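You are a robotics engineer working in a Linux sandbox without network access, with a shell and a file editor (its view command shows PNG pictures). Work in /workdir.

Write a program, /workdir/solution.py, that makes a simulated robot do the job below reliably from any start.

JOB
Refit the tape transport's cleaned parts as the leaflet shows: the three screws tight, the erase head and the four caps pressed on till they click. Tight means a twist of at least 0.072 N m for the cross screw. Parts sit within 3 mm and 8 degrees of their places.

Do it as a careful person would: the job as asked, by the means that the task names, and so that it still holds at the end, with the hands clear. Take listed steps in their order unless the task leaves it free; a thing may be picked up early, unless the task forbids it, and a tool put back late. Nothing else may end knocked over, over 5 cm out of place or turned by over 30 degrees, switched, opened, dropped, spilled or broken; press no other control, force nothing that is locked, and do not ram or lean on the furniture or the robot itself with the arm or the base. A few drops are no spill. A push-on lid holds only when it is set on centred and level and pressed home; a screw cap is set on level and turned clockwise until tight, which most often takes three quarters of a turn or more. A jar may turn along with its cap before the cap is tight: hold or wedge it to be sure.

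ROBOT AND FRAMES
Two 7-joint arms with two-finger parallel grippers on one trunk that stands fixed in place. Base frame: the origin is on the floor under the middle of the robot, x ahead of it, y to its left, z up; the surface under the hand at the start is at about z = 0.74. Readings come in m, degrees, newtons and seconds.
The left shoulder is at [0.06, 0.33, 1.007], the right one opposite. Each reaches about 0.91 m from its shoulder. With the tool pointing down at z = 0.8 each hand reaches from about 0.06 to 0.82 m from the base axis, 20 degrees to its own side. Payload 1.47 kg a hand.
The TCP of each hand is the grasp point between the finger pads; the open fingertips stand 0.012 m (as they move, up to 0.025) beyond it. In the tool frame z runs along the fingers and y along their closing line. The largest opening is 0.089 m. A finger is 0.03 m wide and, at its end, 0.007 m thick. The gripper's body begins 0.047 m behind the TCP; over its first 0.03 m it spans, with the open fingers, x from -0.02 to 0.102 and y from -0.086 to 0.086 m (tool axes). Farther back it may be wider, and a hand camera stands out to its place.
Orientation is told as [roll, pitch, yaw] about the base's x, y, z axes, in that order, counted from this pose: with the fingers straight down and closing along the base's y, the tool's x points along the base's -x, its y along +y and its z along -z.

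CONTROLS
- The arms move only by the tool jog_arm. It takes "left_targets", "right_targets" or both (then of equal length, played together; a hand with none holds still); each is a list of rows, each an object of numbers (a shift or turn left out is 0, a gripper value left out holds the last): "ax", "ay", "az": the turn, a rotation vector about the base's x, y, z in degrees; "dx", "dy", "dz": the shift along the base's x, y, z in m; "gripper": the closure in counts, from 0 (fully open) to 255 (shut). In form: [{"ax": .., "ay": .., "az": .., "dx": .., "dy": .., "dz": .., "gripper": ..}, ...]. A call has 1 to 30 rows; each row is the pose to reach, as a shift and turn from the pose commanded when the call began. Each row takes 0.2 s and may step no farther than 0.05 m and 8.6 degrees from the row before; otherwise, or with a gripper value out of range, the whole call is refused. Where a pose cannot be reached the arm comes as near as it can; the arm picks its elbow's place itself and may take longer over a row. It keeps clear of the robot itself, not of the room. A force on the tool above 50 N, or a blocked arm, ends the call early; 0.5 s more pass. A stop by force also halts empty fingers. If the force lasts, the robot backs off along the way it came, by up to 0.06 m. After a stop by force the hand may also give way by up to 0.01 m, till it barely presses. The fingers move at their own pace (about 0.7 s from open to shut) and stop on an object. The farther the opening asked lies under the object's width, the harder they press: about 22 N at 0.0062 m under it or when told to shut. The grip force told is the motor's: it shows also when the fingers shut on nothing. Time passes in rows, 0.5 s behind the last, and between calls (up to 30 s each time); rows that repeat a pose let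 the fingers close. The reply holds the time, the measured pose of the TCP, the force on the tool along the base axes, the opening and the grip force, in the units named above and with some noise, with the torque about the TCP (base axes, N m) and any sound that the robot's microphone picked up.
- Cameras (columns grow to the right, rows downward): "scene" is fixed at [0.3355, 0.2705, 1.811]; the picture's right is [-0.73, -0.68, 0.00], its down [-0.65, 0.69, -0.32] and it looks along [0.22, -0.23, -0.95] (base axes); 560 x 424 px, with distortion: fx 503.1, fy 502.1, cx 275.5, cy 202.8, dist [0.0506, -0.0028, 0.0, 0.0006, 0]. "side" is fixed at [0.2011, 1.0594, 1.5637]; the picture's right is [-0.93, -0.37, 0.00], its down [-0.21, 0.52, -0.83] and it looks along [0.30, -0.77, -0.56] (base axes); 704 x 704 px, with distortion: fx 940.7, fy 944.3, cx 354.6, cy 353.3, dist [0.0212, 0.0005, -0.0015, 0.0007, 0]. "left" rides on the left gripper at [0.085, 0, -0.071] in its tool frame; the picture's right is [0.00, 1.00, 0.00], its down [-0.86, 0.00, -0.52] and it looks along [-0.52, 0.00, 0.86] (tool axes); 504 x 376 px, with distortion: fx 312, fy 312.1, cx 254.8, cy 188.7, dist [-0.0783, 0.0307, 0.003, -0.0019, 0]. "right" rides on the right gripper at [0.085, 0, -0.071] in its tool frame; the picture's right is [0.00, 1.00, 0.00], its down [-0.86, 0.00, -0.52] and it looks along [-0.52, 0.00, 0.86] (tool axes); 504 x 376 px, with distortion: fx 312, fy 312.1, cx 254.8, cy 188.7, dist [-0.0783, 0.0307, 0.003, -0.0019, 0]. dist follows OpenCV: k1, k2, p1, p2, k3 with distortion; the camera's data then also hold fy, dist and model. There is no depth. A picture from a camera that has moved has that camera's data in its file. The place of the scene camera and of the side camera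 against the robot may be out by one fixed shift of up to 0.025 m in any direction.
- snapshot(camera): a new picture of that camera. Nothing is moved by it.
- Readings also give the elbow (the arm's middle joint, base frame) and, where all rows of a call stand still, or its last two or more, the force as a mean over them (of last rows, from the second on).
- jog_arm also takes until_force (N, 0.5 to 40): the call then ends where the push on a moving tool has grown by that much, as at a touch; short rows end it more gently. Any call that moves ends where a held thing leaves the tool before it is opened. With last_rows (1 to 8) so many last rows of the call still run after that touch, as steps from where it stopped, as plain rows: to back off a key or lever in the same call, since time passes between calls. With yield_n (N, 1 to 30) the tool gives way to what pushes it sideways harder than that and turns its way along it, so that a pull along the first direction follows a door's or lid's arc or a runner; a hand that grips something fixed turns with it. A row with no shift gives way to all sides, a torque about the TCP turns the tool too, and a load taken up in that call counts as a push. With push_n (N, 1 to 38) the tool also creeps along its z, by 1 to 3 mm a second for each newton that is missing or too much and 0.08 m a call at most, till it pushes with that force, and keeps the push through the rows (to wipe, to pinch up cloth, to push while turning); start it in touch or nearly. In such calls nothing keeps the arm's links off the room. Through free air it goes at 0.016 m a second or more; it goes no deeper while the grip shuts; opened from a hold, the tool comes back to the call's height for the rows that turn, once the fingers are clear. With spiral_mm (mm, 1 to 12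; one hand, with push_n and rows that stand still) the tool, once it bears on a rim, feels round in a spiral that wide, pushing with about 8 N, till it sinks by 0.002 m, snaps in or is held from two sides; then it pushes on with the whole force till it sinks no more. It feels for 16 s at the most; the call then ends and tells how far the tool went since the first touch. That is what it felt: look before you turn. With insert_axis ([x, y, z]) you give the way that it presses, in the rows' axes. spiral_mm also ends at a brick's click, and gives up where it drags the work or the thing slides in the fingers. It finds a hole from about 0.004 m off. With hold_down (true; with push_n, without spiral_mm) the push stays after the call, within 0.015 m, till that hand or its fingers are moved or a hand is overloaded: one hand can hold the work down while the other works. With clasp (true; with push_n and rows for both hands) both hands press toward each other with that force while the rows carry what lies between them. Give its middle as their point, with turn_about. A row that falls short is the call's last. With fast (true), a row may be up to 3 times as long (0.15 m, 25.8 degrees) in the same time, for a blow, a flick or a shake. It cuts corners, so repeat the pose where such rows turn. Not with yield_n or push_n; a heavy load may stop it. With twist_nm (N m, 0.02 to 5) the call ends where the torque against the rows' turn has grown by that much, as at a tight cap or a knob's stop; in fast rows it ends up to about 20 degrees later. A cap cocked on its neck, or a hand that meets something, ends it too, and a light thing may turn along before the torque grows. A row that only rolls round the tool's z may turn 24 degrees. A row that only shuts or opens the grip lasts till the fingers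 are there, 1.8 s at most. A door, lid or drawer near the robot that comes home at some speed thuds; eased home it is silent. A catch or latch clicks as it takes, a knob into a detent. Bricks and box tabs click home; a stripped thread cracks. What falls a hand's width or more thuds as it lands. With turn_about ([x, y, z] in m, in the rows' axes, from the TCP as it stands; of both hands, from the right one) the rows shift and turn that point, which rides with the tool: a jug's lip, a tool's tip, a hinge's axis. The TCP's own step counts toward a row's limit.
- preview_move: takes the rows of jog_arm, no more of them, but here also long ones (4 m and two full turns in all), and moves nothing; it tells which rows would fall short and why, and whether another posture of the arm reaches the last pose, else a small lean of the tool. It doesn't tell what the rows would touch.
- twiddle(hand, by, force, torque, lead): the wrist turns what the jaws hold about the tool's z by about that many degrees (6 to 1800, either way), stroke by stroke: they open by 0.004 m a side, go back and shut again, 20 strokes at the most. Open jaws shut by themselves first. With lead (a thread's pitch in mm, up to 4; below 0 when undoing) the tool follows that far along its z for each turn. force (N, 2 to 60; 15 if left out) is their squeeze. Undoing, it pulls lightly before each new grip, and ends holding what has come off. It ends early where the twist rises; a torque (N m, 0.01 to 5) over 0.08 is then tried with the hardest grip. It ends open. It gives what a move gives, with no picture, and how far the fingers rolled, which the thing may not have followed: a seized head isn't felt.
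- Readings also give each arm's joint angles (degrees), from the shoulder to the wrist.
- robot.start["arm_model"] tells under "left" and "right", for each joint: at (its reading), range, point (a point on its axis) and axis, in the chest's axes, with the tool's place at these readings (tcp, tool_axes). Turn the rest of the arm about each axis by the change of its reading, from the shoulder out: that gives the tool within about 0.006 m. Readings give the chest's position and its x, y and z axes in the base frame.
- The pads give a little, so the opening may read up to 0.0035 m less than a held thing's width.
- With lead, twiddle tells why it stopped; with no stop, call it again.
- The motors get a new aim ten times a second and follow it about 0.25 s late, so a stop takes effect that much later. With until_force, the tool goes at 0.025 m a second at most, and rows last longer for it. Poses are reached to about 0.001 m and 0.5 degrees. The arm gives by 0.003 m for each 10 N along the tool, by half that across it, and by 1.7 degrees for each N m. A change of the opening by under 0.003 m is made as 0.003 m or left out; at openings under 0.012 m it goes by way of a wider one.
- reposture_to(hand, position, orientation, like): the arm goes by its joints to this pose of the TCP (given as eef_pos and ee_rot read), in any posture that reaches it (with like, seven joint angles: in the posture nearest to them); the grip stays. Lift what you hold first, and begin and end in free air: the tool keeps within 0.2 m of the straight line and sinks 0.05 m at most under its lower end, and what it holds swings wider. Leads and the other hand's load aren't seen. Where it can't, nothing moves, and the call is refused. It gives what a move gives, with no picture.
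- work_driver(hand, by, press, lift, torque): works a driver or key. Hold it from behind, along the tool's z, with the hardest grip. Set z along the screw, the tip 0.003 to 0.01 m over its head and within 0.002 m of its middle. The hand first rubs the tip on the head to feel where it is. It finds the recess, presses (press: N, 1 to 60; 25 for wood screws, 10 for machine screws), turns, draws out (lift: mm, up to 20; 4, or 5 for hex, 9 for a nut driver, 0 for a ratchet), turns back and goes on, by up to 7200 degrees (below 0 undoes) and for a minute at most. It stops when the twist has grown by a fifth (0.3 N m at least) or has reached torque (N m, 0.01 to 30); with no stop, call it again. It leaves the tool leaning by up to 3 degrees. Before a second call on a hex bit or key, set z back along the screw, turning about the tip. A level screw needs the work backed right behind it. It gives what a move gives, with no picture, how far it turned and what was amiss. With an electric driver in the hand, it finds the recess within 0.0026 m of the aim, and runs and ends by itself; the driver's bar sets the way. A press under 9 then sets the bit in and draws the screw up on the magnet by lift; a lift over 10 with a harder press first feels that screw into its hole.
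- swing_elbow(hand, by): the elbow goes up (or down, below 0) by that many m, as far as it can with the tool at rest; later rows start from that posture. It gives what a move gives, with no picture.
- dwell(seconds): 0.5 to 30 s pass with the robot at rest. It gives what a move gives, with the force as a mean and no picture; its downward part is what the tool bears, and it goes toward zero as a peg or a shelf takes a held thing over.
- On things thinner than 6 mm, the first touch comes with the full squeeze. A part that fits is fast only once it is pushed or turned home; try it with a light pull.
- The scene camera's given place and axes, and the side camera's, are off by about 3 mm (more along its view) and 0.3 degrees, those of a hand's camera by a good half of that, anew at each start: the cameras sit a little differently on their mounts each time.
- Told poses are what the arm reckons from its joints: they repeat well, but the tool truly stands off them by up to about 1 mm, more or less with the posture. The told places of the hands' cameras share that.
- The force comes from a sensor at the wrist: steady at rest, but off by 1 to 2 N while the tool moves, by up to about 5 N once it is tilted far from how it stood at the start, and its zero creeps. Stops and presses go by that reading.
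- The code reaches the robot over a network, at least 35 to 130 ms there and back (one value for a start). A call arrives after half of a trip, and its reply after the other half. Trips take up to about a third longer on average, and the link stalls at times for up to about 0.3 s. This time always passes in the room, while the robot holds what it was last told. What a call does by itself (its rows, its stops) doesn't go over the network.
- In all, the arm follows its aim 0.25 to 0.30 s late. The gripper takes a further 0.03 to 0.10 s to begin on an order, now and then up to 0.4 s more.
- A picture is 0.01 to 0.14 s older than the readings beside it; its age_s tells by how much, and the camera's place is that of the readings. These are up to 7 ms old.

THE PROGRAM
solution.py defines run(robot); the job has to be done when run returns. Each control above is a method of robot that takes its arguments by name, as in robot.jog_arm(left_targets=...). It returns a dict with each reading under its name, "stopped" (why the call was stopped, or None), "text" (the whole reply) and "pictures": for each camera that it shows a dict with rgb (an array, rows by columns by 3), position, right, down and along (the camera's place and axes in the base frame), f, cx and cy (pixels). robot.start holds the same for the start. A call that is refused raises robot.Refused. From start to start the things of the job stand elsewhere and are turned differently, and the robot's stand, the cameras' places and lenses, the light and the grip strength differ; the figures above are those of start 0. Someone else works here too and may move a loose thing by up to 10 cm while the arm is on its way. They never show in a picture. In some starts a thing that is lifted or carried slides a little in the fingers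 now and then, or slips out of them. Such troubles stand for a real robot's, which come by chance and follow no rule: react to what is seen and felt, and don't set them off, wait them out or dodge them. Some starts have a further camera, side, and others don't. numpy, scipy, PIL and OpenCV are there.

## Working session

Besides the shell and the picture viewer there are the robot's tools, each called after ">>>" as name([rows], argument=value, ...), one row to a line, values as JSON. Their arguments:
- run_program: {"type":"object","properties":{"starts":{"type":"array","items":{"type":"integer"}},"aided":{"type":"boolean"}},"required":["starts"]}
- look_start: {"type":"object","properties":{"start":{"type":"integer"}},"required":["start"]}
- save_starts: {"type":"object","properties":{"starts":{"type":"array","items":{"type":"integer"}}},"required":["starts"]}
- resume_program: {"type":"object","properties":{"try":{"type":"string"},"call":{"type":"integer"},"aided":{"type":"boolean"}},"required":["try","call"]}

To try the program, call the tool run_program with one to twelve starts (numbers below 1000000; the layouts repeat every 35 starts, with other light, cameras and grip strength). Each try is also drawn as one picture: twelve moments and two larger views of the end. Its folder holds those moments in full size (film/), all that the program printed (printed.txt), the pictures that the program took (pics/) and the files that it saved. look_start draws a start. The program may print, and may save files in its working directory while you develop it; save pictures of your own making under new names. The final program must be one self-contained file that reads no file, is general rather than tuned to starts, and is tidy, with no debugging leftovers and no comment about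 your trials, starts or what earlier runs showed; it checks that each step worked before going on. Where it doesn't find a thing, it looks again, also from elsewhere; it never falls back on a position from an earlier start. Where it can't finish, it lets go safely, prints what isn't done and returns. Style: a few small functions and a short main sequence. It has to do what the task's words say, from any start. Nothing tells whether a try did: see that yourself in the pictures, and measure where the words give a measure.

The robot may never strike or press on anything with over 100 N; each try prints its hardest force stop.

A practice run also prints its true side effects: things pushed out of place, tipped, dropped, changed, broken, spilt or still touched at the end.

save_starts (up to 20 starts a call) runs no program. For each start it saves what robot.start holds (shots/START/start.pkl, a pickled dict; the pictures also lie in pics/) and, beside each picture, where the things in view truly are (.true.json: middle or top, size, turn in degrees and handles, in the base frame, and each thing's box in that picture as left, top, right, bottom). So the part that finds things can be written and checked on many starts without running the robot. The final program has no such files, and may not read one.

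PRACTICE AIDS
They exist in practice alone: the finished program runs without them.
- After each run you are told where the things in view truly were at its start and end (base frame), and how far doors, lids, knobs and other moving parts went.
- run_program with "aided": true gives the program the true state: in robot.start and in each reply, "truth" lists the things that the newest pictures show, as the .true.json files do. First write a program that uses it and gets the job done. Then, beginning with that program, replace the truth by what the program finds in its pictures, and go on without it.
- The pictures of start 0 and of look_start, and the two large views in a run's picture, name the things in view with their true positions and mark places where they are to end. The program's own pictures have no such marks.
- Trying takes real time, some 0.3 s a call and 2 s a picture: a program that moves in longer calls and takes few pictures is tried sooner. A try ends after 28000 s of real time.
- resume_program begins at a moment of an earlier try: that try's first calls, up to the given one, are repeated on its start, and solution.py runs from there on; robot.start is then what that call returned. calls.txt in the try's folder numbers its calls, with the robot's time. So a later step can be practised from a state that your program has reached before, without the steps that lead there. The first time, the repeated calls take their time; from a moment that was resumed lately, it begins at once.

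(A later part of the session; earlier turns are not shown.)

View /workdir/v/a.png

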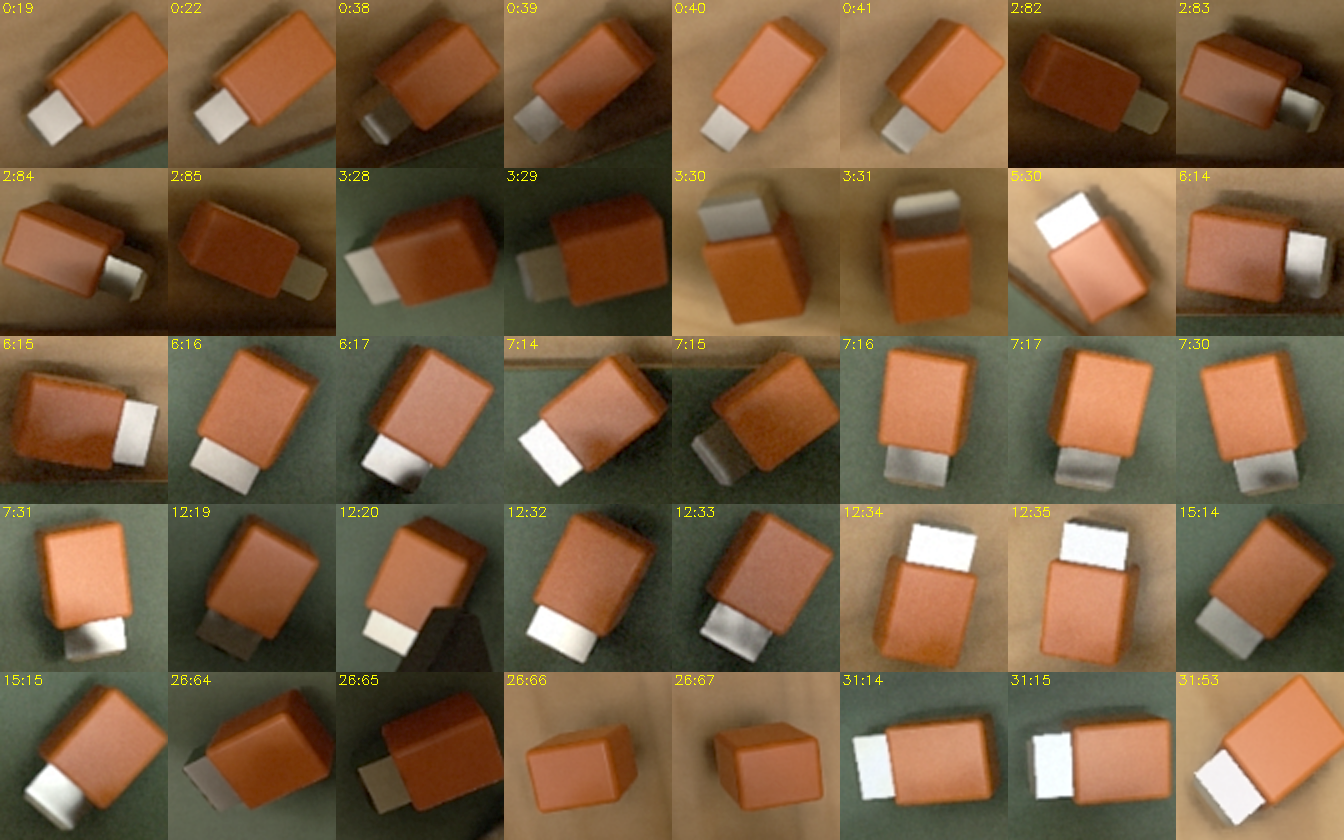

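```bash
cd /workdir && wc -l src/*.py && cat src/00_head.py src/10_shapes.py src/15_models.py
```

```text
   82 src/00_head.py
  114 src/10_shapes.py
   72 src/15_models.py
  113 src/20_view.py
   54 src/22_colour.py
  119 src/25_kinds.py
  243 src/27_bench.py
  219 src/30_arm.py
  110 src/40_plan.py
  332 src/50_skills.py
  250 src/60_driver.py
   31 src/70_main.py
 1739 total
"""Refits the cleaned parts of a tape transport in the order of its leaflet."""
import collections
import contextlib
import copy
import functools
import itertools

import cv2
import numpy as np
from scipy.spatial.transform import Rotation

MM = 0.001
X, Y, Z = np.eye(3)


class Trouble(Exception):
    """A step did not work out; the message says what was seen or felt."""


class OutOfReach(Trouble):
    """There is no pose from which a hand could do a step."""


# ---------------------------------------------------------------- poses

def turn(axis, degrees):
    """The pose that only turns about an axis."""
    out = np.eye(4)
    out[:3, :3] = Rotation.from_rotvec(np.asarray(axis, float) * degrees, degrees=True).as_matrix()
    return out


def shift(vector):
    """The pose that only shifts."""
    out = np.eye(4)
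    out[:3, 3] = vector
    return out


def at(x, y, z):
    """A shift given in mm."""
    return shift(np.array([x, y, z]) * MM)


def raised(pose, millimetres):
    return at(0, 0, millimetres) @ pose


def apply(pose, points):
    """Points carried by one pose or by each of many."""
    moved_points = np.atleast_2d(points) @ np.swapaxes(pose[..., :3, :3], -1, -2) + pose[..., None, :3, 3]
    return moved_points[..., 0, :] if np.ndim(points) == 1 else moved_points


def inverse(pose):
    return np.linalg.inv(pose)


def unit(vectors):
    return vectors / np.sqrt(dot(vectors, vectors) + 1e-24)[..., None]


def difference(start, goal):
    """Shift and rotation vector (radians), both in base axes, that lead from one pose to another."""
    spin = Rotation.from_matrix(goal[:3, :3] @ start[:3, :3].T).as_rotvec()
    return np.r_[goal[:3, 3] - start[:3, 3], spin]


def moved(pose, step):
    """The pose after a step as difference() gives it."""
    out = shift(pose[:3, 3] + step[:3])
    out[:3, :3] = Rotation.from_rotvec(step[3:]).as_matrix() @ pose[:3, :3]
    return out


def dot(a, b):
    return np.einsum("...i,...i", a, b)


def angle(a, b):
    """Degrees between two directions."""
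    return np.degrees(np.arccos(np.clip(dot(unit(a), unit(b)), -1, 1)))

# ---------------------------------------------------------------- shapes (sizes in mm)

WHITE, BLACK, STEEL, SILVER, BRASS, RED, BLUE, GREEN, ORANGE, PLATE, NAVY = range(1, 12)


def prism(outline, z0, z1, side=0, top=None, taper=1.0):
    """A convex solid over an anticlockwise outline: its faces as (corners, colour)."""
    outline = np.array(outline, float)
    middle = outline.mean(0)
    low = np.c_[outline, np.full(len(outline), z0)] * MM
    high = np.c_[middle + taper * (outline - middle), np.full(len(outline), z1)] * MM
    walls = [(np.array([low[i - 1], low[i], high[i], high[i - 1]]), side) for i in range(len(low))]
    return [(low[::-1], top or side), (high, top or side)] + walls


def rod(x, y, radius, z0, z1, side=0, top=None, taper=1.0):
    around = np.linspace(0, 2 * np.pi, 36 if radius > 12 else 20, endpoint=False)
    radius = radius * (1 + around[1] ** 2 / 12)
    return prism(np.c_[x + radius * np.cos(around), y + radius * np.sin(around)], z0, z1, side, top, taper)


def block(x, y, width, depth, z0, z1, side=0, top=None, rounding=0):
    signs = np.array([[1, 1], [-1, 1], [-1, -1], [1, -1]])
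    bends = np.radians(np.arange(4)[:, None] * 90 + (np.linspace(0, 90, 4) if rounding else [0]))
    corners = (signs * [width / 2 - rounding, depth / 2 - rounding])[:, None]
    outline = corners + rounding * np.stack([np.cos(bends), np.sin(bends)], -1)
    return prism(outline.reshape(-1, 2) + [x, y], z0, z1, side, top)


def lathe(colour, *profile):
    """Solids for a turned body through (z, radius) stations."""
    return [rod(0, 0, r0, z0, z1, colour, taper=r1 / r0) for (z0, r0), (z1, r1) in zip(profile, profile[1:])]


def placed(pose, solids):
    return [[(apply(pose, corners), colour) for corners, colour in solid] for solid in solids]


def face_points(corners, gap):
    """Points spread over a convex face, about a gap apart."""
    middle = corners.mean(0)
    along = unit(corners[1] - corners[0])
    axes = np.array([along, np.cross(unit(np.cross(along, corners[2] - corners[1])), along)])
    flat = (corners - middle) @ axes.T
    low, size = flat.min(0), np.ptp(flat, axis=0)
    counts = np.maximum(1, np.round(size / gap)).astype(int)
    grid = low + (np.indices(counts).reshape(2, -1).T + 0.5) * size / counts
    sides, arms = np.roll(flat, -1, 0) - flat, grid[:, None] - flat
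    inside = (sides[:, 0] * arms[..., 1] - sides[:, 1] * arms[..., 0] >= 0).all(1)
    return middle + grid[inside] @ axes, np.prod(size / counts)


class Shape:
    """A thing made of convex solids, with points on its edges and on its skin."""

    def __init__(self, solids, gap=1.5, smooth=False):
        self.solids = solids
        self.starts = np.cumsum([0] + [len(solid) for solid in solids[:-1]])
        faces = [face for solid in solids for face in solid]
        self.normals = unit(np.array([np.cross(c[1] - c[0], c[2] - c[1]) for c, _ in faces]))
        self.offsets = np.array([normal @ c[0] for normal, (c, _) in zip(self.normals, faces)])
        self.corners = np.vstack([c for c, _ in faces])
        self.middle = (self.corners.min(0) + self.corners.max(0)) / 2
        self.radius = np.linalg.norm(self.corners - self.middle, axis=1).max()
        self.gap = gap * MM
        self.find_edges(self.gap, smooth)
        self.spread_skin(faces, np.clip(self.radius / 9, MM, 0.004 if smooth else 1))
        self.feet = np.vstack([self.edge_points, self.skin_points])
        self.feet = self.feet[::1 + len(self.feet) // 300]

    def spread_skin(self, faces, gap):
        rows = []
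        for normal, (corners, colour) in zip(self.normals, faces):
            points, area = face_points(corners, gap) if colour else ([], 0)
            rows += [[*point, *normal, area / MM ** 2, colour] for point in points]
        rows = np.reshape(rows, (-1, 8))
        rows = rows[self.distance(rows[:, :3] + 2e-5 * rows[:, 3:6]) > 0]
        self.skin_points, self.skin_normals = rows[:, :3], rows[:, 3:6]
        self.skin_sizes, self.skin_colours = rows[:, 6], rows[:, 7].astype(int)

    def find_edges(self, gap, smooth):
        rows = []
        for start, solid in zip(self.starts, self.solids):
            count = len(solid) - 2
            for i, (wall, _) in enumerate(solid[2:]):
                for a, b, other in ((0, 1, 0), (2, 3, 1), (1, 2, 2 + (i + 1) % count))[2 * smooth:]:
                    steps = int(round(np.linalg.norm(wall[b] - wall[a]) / gap)) or int(other < 2)
                    rows += [[*(wall[a] + (wall[b] - wall[a]) * (k + 0.5) / steps), *unit(wall[b] - wall[a]),
                              start + 2 + i, start + other] for k in range(steps)]
        rows = np.array(rows)
        self.edge_points, self.edge_ways, self.edge_faces = rows[:, :3], rows[:, 3:6], rows[:, 6:].astype(int)
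        self.edge_sharp = np.prod(self.normals[self.edge_faces], axis=1).sum(1) < 0.85

    def distance(self, points):
        """How far points lie outside (at the least), or inside if below 0."""
        heights = points @ self.normals.T - self.offsets
        return np.maximum.reduceat(heights, self.starts, axis=1).min(1)

    def hides(self, eye, points):
        """Which points lie behind the shape, seen from the eye."""
        rays, room = np.float32(points - eye).T, np.float32(self.offsets - self.normals @ eye)
        hidden = np.zeros(len(points), bool)
        for first, last in zip(self.starts, [*self.starts[1:], len(room)]):
            share = np.float32(self.normals[first:last] / (room[first:last, None] + 1e-12)) @ rays
            front = room[first:last] < 0
            hidden |= share[front].min(0, initial=1e6) * 0.998 > share[~front].max(0, initial=1)
        return hidden

    def edges_seen(self, eye):
        """Indices of the edge points that show from the eye: creases and outlines."""
        front = (self.normals @ eye > self.offsets)[self.edge_faces]
        shown = np.flatnonzero(np.where(self.edge_sharp, front.any(1), front[:, 0] != front[:, 1]))
        return shown[~self.hides(eye, self.edge_points[shown])]


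def hole(x, y, radius, z):
    """The mouth of a hole in a level face."""
    return rod(x, y, radius, z - 0.05, z + 0.05)


def post(x, y, height, collar):
    return [rod(x, y, collar, -0.1, 0.55, BRASS), rod(x, y, 2.95, 0, height), rod(x, y, 2.95, height, height + 1.5, taper=0.5)]


def reel(colour):
    return Shape([rod(0, 0, 27, 0, 8.4, colour), rod(0, 0, 9.55, 1, 22, colour), hole(0, 0, 3.25, 22)])


def fingertip(opening):
    """How far the fingers' ends stand beyond the tool point."""
    return np.sqrt(0.055 ** 2 - (opening / 2 - 0.009) ** 2) - 0.030


@functools.lru_cache(None)
def fingers(opening):
    finger = [block(0, 19.8, 29.3, 38, 0, 1.94, rounding=3.6), block(0, 20, 31.8, 40, 1.94, 6.9, rounding=3.9),
              block(0, 23.6, 15.6, 24, 5.9, 13.9)]
    root = shift([0, opening / 2, fingertip(opening)]) @ turn(X, -90)
    return Shape(placed(root, finger) + placed(turn(Z, 180) @ root, finger))


@functools.lru_cache(None)
def palm(opening):
    """The room that the finger links and the gripper's body take."""
    half, knuckle = opening / MM / 2, fingertip(opening) / MM - 36
    return Shape([block(0, 0, 38, 2 * half + 54, knuckle - 12, knuckle, top=BLACK),
                  block(0, 0, 42, 2 * half + 90, -47, knuckle - 12, BLACK),
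                  block(0, 0, 42, half + 130, -77, -47, BLACK), block(0, 0, 76, half + 130, -150, -77, BLACK)], 12)


CAMERA = shift([0.085, 0, -0.071]) @ turn(Y, -31.1) @ turn(Z, 90)
WRIST = Shape([block(62, 0, 84, 56, -105, -47, top=BLACK), rod(0, 0, 52, -300, -150)], 16)
POSTS = {"supply": (-58, -47, 32.7, 8.23), "idler": (0, -47, 20.8, 8.23), "take-up": (58, -47, 32.7, 8.23),
         "left guide": (-72, 12, 25.2, 6.23), "middle guide": (28, 6, 25.2, 6.23), "right guide": (100, 62, 25.2, 6.23),
         "pinch": (99, 12, 28.6, 8.23)}
CHASSIS = Shape([block(0, 0, 238.8, 168.9, -3, 0, top=PLATE), block(0, 0, 60, 40, -31.6, -2),
                 *(solid for place in POSTS.values() for solid in post(*place)),
                 rod(84.6, 16, 2.9, 0, 25), rod(-20, 42, 28.9, 0, 16, top=SILVER), rod(-20, 42, 4.9, 15, 32.3),
                 hole(-38, 42, 2.44, 16), hole(-2, 42, 2.44, 16), block(48, 58, 48, 18, 0, 6), rod(31, 58, 2.5, 5, 13),
                 hole(64, 58, 2.42, 6), block(-95, 56, 24, 18, 0, 10, BLACK), block(-95, 56, 14.5, 8.5, 9.95, 10.05),
                 *(hole(i * 110.1, j * 76.6, 2.8, 0) for i in (-1, 1) for j in (-1, 1))], 2)
DRUM = Shape([rod(0, 0, 29, 0, 12, top=SILVER), hole(0, 0, 5.4, 12), hole(-18, 0, 2.9, 12), hole(18, 0, 2.9, 12),
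              block(0, 17, 16.3, 12.3, 11, 12.3, top=GREEN), block(0, -17, 16.3, 12.3, 11, 12.3, top=GREEN)])
AUDIO = Shape([block(0, 0, 46, 16, 0, 12, BRASS, rounding=3), block(-3, 0, 17, 15, 1, 32, BRASS),
               hole(-17, 0, 2.75, 12), hole(16, 0, 2.75, 12)], 1)
ERASE = Shape([block(0, 0, 14, 8, 1, 11, STEEL), block(0, 0, 17.6, 13.6, 10, 32, ORANGE, rounding=1.5)], 1)
GUIDE = Shape([rod(0, 0, 8, 0, 2.1, WHITE), rod(0, 0, 6.8, 1, 21, WHITE), rod(0, 0, 8, 19.9, 22, WHITE),
               hole(0, 0, 3.26, 22), hole(0, 0, 3.26, 0)], 1)
WASHER = Shape([rod(0, 0, 11, 0, 2, RED), hole(0, 0, 3.55, 2)], 1)
IDLER = Shape([rod(0, 0, 16, 1, 11, BLACK), rod(0, 0, 12, 0, 12, BRASS), hole(0, 0, 3.22, 12)])
PINCH = Shape([rod(0, 0, 10.45, 1, 19, BLACK), rod(0, 0, 5.3, 0, 20, BRASS), hole(0, 0, 3.2, 20), hole(0, 0, 3.2, 0)], 1)
CAP = Shape([rod(0, 0, 6.85, 0, 11, BLUE), rod(0, 0, 3, -0.05, 0.05, NAVY)], 1)
SCREW = Shape([rod(0, 0, 2.1, 0, 17, STEEL), rod(0, 0, 4.2, 16, 19.3, STEEL)], 0.7)
BLADE = Shape([rod(0, 0, 3, 4, 99.5, STEEL)], 2)
HANDLE = Shape(lathe(RED, (100, 6), (101.5, 9.8), (105, 13), (111, 13.3), (122, 12))
               + lathe(BLACK, (122, 12), (135, 14.1), (148, 16), (182, 16.3))
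               + lathe(RED, (182, 16.3), (194, 16.4), (199, 14.2), (202.5, 8.5), (204, 2)), smooth=True)
DRIVER = Shape(lathe(STEEL, (0, 0.6), (4.5, 3), (100, 3)) + HANDLE.solids, smooth=True)
MAT = Shape([block(0, 0, 279.4, 859.6, -8, 0)], 8)
HOLDERS = Shape([block(84.5, -370, 16, 100, 0, 9), block(84.5, -270, 18, 24, 0, 10),
                 *(block(x, -280, 4, 200, 0, 3.8) for x in (-114.5, -66.5)),
                 *(block(-11, y, 30, 9, 0, 7) for y in (190, 250)), *(rod(-99, y, 2.5, 0, 7) for y in (180, 240, 300))], 2)

SURROUNDINGS = Shape(placed(turn(X, 90), [prism([(156, -8), (330, -8), (330, 298)], -465, -24)])
                     + [block(0, -700, 1200, 200, -8, 1200), block(520, 0, 200, 2000, -8, 1200), block(0, 730, 1200, 200, -8, 200)], 99)
```

```bash
cd /workdir && cat src/20_view.py src/22_colour.py src/25_kinds.py
```

```text
# ---------------------------------------------------------------- seeing

class View:
    """A picture, the place of its camera, and what stands in the camera's way as (shape, pose)."""

    def __init__(self, picture, pose, screens=()):
        self.pose = pose
        self.lens = np.array([[picture["f"], 0, picture["cx"]], [0, picture["fy"], picture["cy"]], [0, 0, 1]])
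        self.dist = np.array(picture["dist"], float)
        self.image = cv2.GaussianBlur(picture["rgb"].astype(np.float32), (0, 0), 0.6)
        self.screens = list(screens)

    @property
    def eye(self):
        return self.pose[:3, 3]

    def project(self, points):
        x, y, depth = np.tensordot(self.pose[:3, :3].T, points - self.eye, (1, -1))
        x, y = (np.clip(part / np.maximum(depth, 1e-3), -1.5, 1.5) for part in (x, y))
        k1, k2, p1, p2 = self.dist[:4]
        r2 = x * x + y * y
        gain = 1 + k1 * r2 + k2 * r2 * r2 + 2 * p1 * y + 2 * p2 * x
        (fx, _, cx), (_, fy, cy) = self.lens[:2]
        return np.stack([(x * gain + p2 * r2) * fx + cx, (y * gain + p1 * r2) * fy + cy], -1)

    def on_plane(self, pixels, height):
        """Where the rays through pixels meet a level plane."""
        flat = cv2.undistortPoints(np.reshape(pixels, (-1, 1, 2)).astype(float), self.lens, self.dist)[:, 0]
        rays = np.c_[flat, np.ones(len(flat))] @ self.pose[:3, :3].T
        return self.eye + rays * (height - self.eye[2]) / np.minimum(rays[:, 2:], -1e-3)

    def edges_of(self, shape, pose):
        """Indices of a shape's edge points that are in sight."""
        index = shape.edges_seen(apply(inverse(pose), self.eye))
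        return index[self.shows(apply(pose, shape.edge_points[index]))]

    def shows(self, points, border=3):
        """Which points lie in the picture and behind none of the screens."""
        pixels = self.project(points)
        free = ((pixels > border) & (pixels < np.array(self.image.shape[1::-1]) - 1 - border)).all(1)
        for shape, pose in self.screens:
            if free.any():
                back = inverse(pose)
                free[free] = ~shape.hides(apply(back, self.eye), apply(back, points[free]))
        return free


def sample(image, pixels):
    pixels = pixels.astype(np.float32)
    return cv2.remap(image, pixels[..., 0], pixels[..., 1], cv2.INTER_LINEAR, borderMode=cv2.BORDER_REPLICATE)


def match_edges(view, shape, pose, index, spread):
    """For some edge points: the normal in the picture, the pixels to the likeliest edge, and its strength."""
    pixels = view.project(apply(pose, shape.edge_points[index]))
    way = unit(view.project(apply(pose, shape.edge_points[index] + MM * shape.edge_ways[index])) - pixels)
    normal = way[:, ::-1] * [1, -1]
    steps = np.arange(-np.ceil(2.5 * spread) - 1, np.ceil(2.5 * spread) + 1.1, 0.5)
    line = pixels[:, None] + steps[:, None] * normal[:, None]
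    colours = sum(sample(view.image, line + side * way[:, None]) for side in (-0.7, 0, 0.7)) / 3
    change = np.sqrt(dot(*[colours[:, 2:] - colours[:, :-2]] * 2))
    before, here, after, steps = change[:, :-2], change[:, 1:-1], change[:, 2:], steps[2:-2]
    strength = here / (here + 4 + colours[:, 2:-2] @ np.full(3, 0.04))
    merit = strength ** 2 * ((here >= before) & (here >= after)) * np.exp(-0.5 * (steps / spread) ** 2)
    best = np.arange(len(index)), merit.argmax(1)
    refined = 0.25 * (after - before)[best] / np.maximum((2 * here - before - after)[best], 1e-3)
    return normal, steps[best[1]] + np.clip(refined, -0.25, 0.25), strength[best] * (merit[best] > 0)


def fit(shape, pose, views, slack, spreads=(4, 3, 2, 1.5, 1, 1)):
    """Moves a shape till its edges lie on those in the views; slack is the 6 x 6 leeway of the first guess.

    Gives the pose and, for each edge point in sight, how well it agrees, from 0 to 1."""
    start = pose = pose @ shift(shape.middle)
    home, stiffness = shift(-shape.middle), np.linalg.inv(slack @ slack.T)
    for turn_number, spread in enumerate(spreads):
        if turn_number % 3 == 0:
            sights = [(view, index) for view in views if len(index := view.edges_of(shape, pose @ home)) >= 8]
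        if not sights:
            return start @ home, np.zeros(1)
        rows, gaps, strengths = [], [], []
        for view, index in sights:
            normal, gap, strength = match_edges(view, shape, pose @ home, index, spread)
            points = shape.edge_points[index] - shape.middle
            nudged = view.project(np.array([apply(moved(pose, 1e-5 * step), points) for step in np.eye(7, 6)]))
            rows.append(((nudged[:6] - nudged[6]) * normal).sum(2).T / 1e-5)
            gaps.append(gap)
            strengths.append(strength)
        rows, gaps, strengths = np.vstack(rows), np.concatenate(gaps), np.concatenate(strengths)
        step, pull = np.zeros(6), stiffness @ difference(pose, start)
        for _ in range(4):
            weights = strengths ** 2 / (1 + ((gaps - rows @ step) / (0.5 * spread)) ** 2) / spread ** 2
            step = np.linalg.solve((rows.T * weights) @ rows + stiffness, (rows.T * weights) @ gaps + pull)
        pose = moved(pose, step)
    return pose @ home, strengths * np.exp(-0.5 * ((gaps - rows @ step) / 0.7) ** 2)


def best_fit(shape, guesses, views, slack, spreads=(3, 2, 1.5, 1, 1), favour=1.1):
    """The best of the fits from several guesses, with some favour for the first."""
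    results = [fit(shape, guess, views, slack, spreads) for guess in guesses]
    return max(results, key=lambda result: result[1].sum() * (favour if result is results[0] else 1))


def around(pose, millimetres, axes=(X, Y)):
    """A pose, and the same shifted both ways along each axis."""
    return [pose] + [shift(sign * millimetres * MM * axis) @ pose for axis in axes for sign in (1, -1)]


def leeway(millimetres, degrees, axes=np.eye(3), lever=np.zeros(3)):
    """The slack of fit(): how far a guess may be off along and about given axes, which lie a lever from its middle."""
    sizes = np.r_[np.ones(3) * millimetres * MM, np.radians(np.ones(3) * degrees)]
    return np.block([[axes[:3, :3], np.cross(axes[:3, :3].T, lever).T], [np.zeros((3, 3)), axes[:3, :3]]]) * sizes


# Log red/green, log blue/green and log green, each against the mat in the same light: mean and spread.
WOOD = np.array([0.39, -0.205, 0.38])
SHADE, SHADOW = np.array([0.02, -0.12, -0.8]), np.array([0.02, -0.1, -0.35])
TINTS = {WHITE: ((0.20, 0.08, 0.78), (0.05, 0.055, 0.25)), BLACK: ((0.20, 0.08, -0.25), (0.06, 0.09, 0.25)),
         STEEL: ((0.19, 0.03, 0.10), (0.06, 0.085, 0.45)), SILVER: ((0.14, 0.20, 0.85), (0.04, 0.06, 0.30)),
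         BRASS: ((0.36, -0.66, 0.60), (0.07, 0.20, 0.35)), RED: ((0.93, -0.08, -0.16), (0.12, 0.07, 0.25)),
         BLUE: ((-0.25, 0.51, 0.30), (0.12, 0.10, 0.25)), GREEN: ((-0.08, -0.08, 0.15), (0.10, 0.12, 0.20)),
         ORANGE: ((0.74, -0.36, 0.22), (0.11, 0.22, 0.25)), PLATE: ((0.19, 0.00, 0.65), (0.025, 0.035, 0.35)),
         NAVY: ((-0.45, 0.60, -0.95), (0.20, 0.18, 0.35))}


def tints(view):
    """Each pixel's colour against that of the mat, with the camera's cast and soft shadows taken out."""
    logs = np.log(view.image + 8)
    tint = np.dstack([logs[..., 0] - logs[..., 1] + 0.11, logs[..., 2] - logs[..., 1] + 0.28, logs[..., 1]])
    for tolerance in (0.14, 0.07):
        rest = tint - (tint[..., :1] > WOOD[0] / 2) * WOOD
        bare = (np.linalg.norm(rest[..., :2], axis=2) < tolerance) & (view.image[..., 1] > 35)
        if bare.any():
            tint[..., :2] -= np.median(rest[bare][::7, :2], axis=0)
    level = np.median(rest[bare][::7, 2]) if bare.any() else 4.4
    light, share = (cv2.GaussianBlur(np.float32(bare * value), (0, 0), 9) for value in (rest[..., 2] - level, 1))
    tint[..., 2] -= level + light / (share + 0.03)
    return tint


def likelihood(tint, mean, spread):
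    away = (tint - np.float32(mean)) / np.float32(spread)
    return -0.5 * dot(away, away) - np.float32(np.log(np.prod(spread)))


def greyness(tint, wood):
    """For thin things on the wood, how much of the warm colour around them they lack, from 0 to 1."""
    warmth, disc = cv2.GaussianBlur(tint[..., 0] - 0.5 * tint[..., 1] - 0.175, (0, 0), 0.7), np.ones((21, 21), np.uint8)
    ground = cv2.erode(np.where(wood, cv2.dilate(warmth * wood, disc), np.float32(9)), disc)
    return (ground - warmth - 0.03) / np.maximum(ground, 0.25)


def colour_odds(view, off_mat, on_plate):
    """For each colour, lit and then shaded, a picture of the log odds that a pixel shows it and not the bare ground."""
    tint, square = tints(view), np.ones((7, 7), np.uint8)
    blend = np.clip(tint[..., :2] @ WOOD[:2] / (WOOD[:2] @ WOOD[:2]), cv2.erode(off_mat, square), cv2.dilate(off_mat, square))
    bare = np.where(on_plate[..., None], TINTS[PLATE][0], blend[..., None] * WOOD)
    ground = np.logaddexp(likelihood(tint, bare, (0.032, 0.035, 0.2)), likelihood(tint, bare + SHADOW, (0.04, 0.07, 0.3)))
    ground = np.logaddexp(ground, likelihood(tint, bare + 2.5 * SHADOW, (0.13, 0.13, 0.5)) - 1.5)
    mirrored = {STEEL: np.float32(blend[..., None] * WOOD * 0.3)}
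    odds = [likelihood(tint - mirrored.get(colour, 0), mean + shaded * SHADE, np.multiply(spread, 1 + 0.4 * shaded))
            for colour, (mean, spread) in TINTS.items() for shaded in (0, 1)]
    odds = np.clip(np.array(odds) - np.maximum(ground, np.max(odds, axis=0) - 4), -2, 3).astype(np.float32)
    lit, shaded, wood = odds[::2], odds[1::2], (cv2.erode(off_mat, square) > 0) & ~on_plate
    lit[STEEL - 1, wood] = shaded[STEEL - 1, wood] = np.clip(20 * greyness(tint, wood)[wood] - 3, -2, 3)
    return np.concatenate([np.maximum(lit, shaded - 1.5), np.maximum(shaded, lit - 1.5)])


# ---------------------------------------------------------------- the parts and how they can be held

UPRIGHT, UPSIDE_DOWN, ON_SIDE, ON_FACE = np.eye(4), turn(X, 180), turn(Y, 90), turn(X, 90)
PAD_SPOTS = [(0, 11), (0, 7), (0, 4), (0, 2)] + [(side * x, depth) for side in (-1, 1) for x, depth in ((7, 5), (12, 3.9))]


class Kind:
    """A sort of part: the ways it may lie or lean, the turns that leave it the same, and its holds.

    A hold is the pose of the spot between the pads, with y along their closing line, and the width there in mm."""

    def __init__(self, name, shape, count, holds, rests=(UPRIGHT,), leans=(), fold=24, reversible=False):
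        self.name, self.shape, self.count, self.holds = name, shape, count, holds
        self.rests, self.leans, self.fold = list(rests), list(leans), fold
        flips = [UPRIGHT, shift(shape.middle) @ turn(Y, 180) @ shift(-shape.middle)][:1 + reversible]
        self.turns = np.array([turn(Z, 360 * i / fold) @ flip for i in range(fold) for flip in flips])

    def yaws(self, rest, step):
        """The different directions in which it can lie in a given way."""
        return [0] if self.fold > 2 and abs(rest[2, 2]) > 0.9 else range(0, 360, step)

    def levelled(self, pose):
        """The same pose of a round part, with its y axis level."""
        return pose @ turn(Z, np.degrees(np.arctan2(pose[2, 1], pose[2, 0]))) if self.fold > 2 else pose

    def leaning(self, pose):
        """Whether it could not stay in such a pose on level ground."""
        return bool(min(angle((self.levelled(pose) @ self.turns)[:, 2, :3], rest[2, :3]).min() for rest in self.rests) > 4)

    def grips(self):
        """Poses of the part in the tool's frame, with the width and a cost for each."""
        rows = []
        for rank, (hold, width) in enumerate(self.holds):
            jaws, body = fingers(width * MM + 0.002), palm(width * MM)
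            pitches = [0] if abs(hold[2, 1]) > 0.9 else np.arange(0, 360, 7.5)
            for pitch, (x, depth) in itertools.product(pitches, PAD_SPOTS):
                grip = at(x, 0, fingertip(width * MM) / MM - depth) @ turn(Y, pitch) @ inverse(hold)
                points, tips = apply(grip, self.shape.edge_points[::3]), apply(inverse(grip), jaws.feet)
                gap = min(jaws.distance(points).min(), self.shape.distance(tips).min())
                if gap > 0.3 * MM and body.distance(points).min() > 0:
                    end_on = dot(unit(grip[:3, 3] - CAMERA[:3, 3]), grip[:3, 2]) ** 8
                    rows.append((grip, width * MM, abs(x) / 20 + 3 / depth + 2 * end_on + rank / 2 / len(self.holds)))
        return [np.array(column) for column in zip(*rows)]


def endwise(length):
    """Holds by the two ends, either way round."""
    return [(at(0, 0, length / 2) @ turn(X, way), length) for way in (90, -90)]


def crosswise(spot, *widths):
    """Holds across a block, each way round."""
    return [(spot @ turn(Z, 90 * i), widths[i % 2]) for i in range(4)]


TRANSPORT = Kind("chassis", CHASSIS, 1, [], fold=1)
SCREWDRIVER = Kind("screwdriver", DRIVER, 1, [], [turn(Y, 86.9)], fold=1)
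HEAD_DRUM = Kind("head drum", DRUM, 1, [(at(0, 0, 6) @ turn(Z, yaw), 57.5) for yaw in range(0, 180, 15)], fold=2)
TAKE_UP_REEL = Kind("take-up reel", reel(WHITE), 1, [(at(0, 0, 17), 19.1)])
SUPPLY_REEL = Kind("supply reel", reel(BLACK), 1, [(at(0, 0, 17), 19.1)])
AUDIO_HEAD = Kind("audio head", AUDIO, 1, crosswise(at(-3, 0, 25), 15.5, 17), [UPRIGHT, ON_FACE, inverse(ON_FACE)], fold=1)
IDLER_WHEEL = Kind("idler wheel", IDLER, 1, [(at(0, 0, 7), 32)], reversible=True)
THRUST_WASHER = Kind("thrust washer", WASHER, 2, [(at(0, 0, 1), 22), (at(0, 0, 2.4), 22)])
ERASE_HEAD = Kind("erase head", ERASE, 1, [(at(0, 0, 23) @ turn(Z, yaw) @ at(x, 0, 0), width) for x in (0, 4.5, -4.5)
                                           for yaw, width in ((0, 13.6), (90, 17.6))],
                  [ON_FACE, ON_SIDE, UPSIDE_DOWN, UPRIGHT], fold=2)
RETAINING_CAP = Kind("retaining cap", CAP, 4, [(at(0, 0, height), 13.7) for height in (7, 5, 9.5)] + endwise(11),
                     [UPRIGHT, UPSIDE_DOWN, ON_SIDE])
PINCH_ROLLER = Kind("pinch roller", PINCH, 1, [(at(0, 0, 13), 20.9), endwise(20)[0]], [UPRIGHT, ON_SIDE], reversible=True)
GUIDE_ROLLER = Kind("guide roller", GUIDE, 3, [(at(0, 0, 12), 16), (at(0, 0, 19), 16), endwise(22)[0]],
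                    [UPRIGHT, ON_SIDE], reversible=True)
CROSS_SCREW = Kind("screw", SCREW, 3, [(at(0, 0, 17.7), 8.4), (at(0, 0, 4), 4.2), *endwise(19.3)],
                   [turn(Y, 82.5)], [turn(Y, 130)])
LOOSE_KINDS = [SCREWDRIVER, HEAD_DRUM, TAKE_UP_REEL, SUPPLY_REEL, AUDIO_HEAD, IDLER_WHEEL, THRUST_WASHER, ERASE_HEAD,
               RETAINING_CAP, PINCH_ROLLER, GUIDE_ROLLER, CROSS_SCREW]


class Thing:
    """One part and where it was last seen."""

    def __init__(self, kind, pose, merit=0.0):
        self.kind, self.shape, self.pose, self.merit = kind, kind.shape, pose, merit

    @property
    def middle(self):
        return apply(self.pose, self.shape.middle)


class Seat:
    """A part's place on the chassis.

    The part first meets its post or hole `entry` mm higher and finds it from `play` mm aside; it is felt in with
    `force` N and let go `drop` mm early. `base` is the seat of the part through which it goes."""

    def __init__(self, name, kind, pose, entry, play=1.2, force=6, drop=0, clicks=False, base=None):
        self.name, self.kind, self.pose, self.entry, self.play = name, kind, pose, entry, play
        self.force, self.drop, self.clicks, self.base = force, drop, clicks, base


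def on_post(name, kind, post_name, height, **options):
    x, y, top, _ = POSTS[post_name]
    return Seat(name, kind, at(x, y, height), top + 1.5 - height, **options)


DRUM_SEAT = Seat("head drum", HEAD_DRUM, at(-20, 42, 16), 16.3, 0.7)
AUDIO_SEAT = Seat("audio head", AUDIO_HEAD, at(48, 58, 6), 7, 0.5, force=4)
SCREW_SEATS = [Seat(name, CROSS_SCREW, at(*place), 12, 0.6, force=2.5, drop=3.5, base=base) for name, place, base in (
    ("audio head's screw", (64, 58, 5.9), AUDIO_SEAT), ("left drum screw", (-38, 42, 15.9), DRUM_SEAT),
    ("right drum screw", (-2, 42, 15.9), DRUM_SEAT))]
LATER_SEATS = [Seat("erase head", ERASE_HEAD, at(-95, 56, 0), 10, 0.6, force=9, drop=-2, clicks=True),
               *(on_post(name, GUIDE_ROLLER, name, 0.55) for name in POSTS if "guide" in name),
               *(on_post(f"{name} washer", THRUST_WASHER, name, 0.55, force=4, drop=2.5) for name in ("supply", "take-up")),
               on_post("supply reel", SUPPLY_REEL, "supply", 2.55), on_post("take-up reel", TAKE_UP_REEL, "take-up", 2.55),
               on_post("pinch roller", PINCH_ROLLER, "pinch", 0.55), on_post("idler wheel", IDLER_WHEEL, "idler", 0.55),
               *(on_post(f"{name} cap", RETAINING_CAP, name, POSTS[name][2] - 7.5, force=9, drop=-1, clicks=True)
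                 for name in ("supply", "idler", "take-up", "pinch"))]
```

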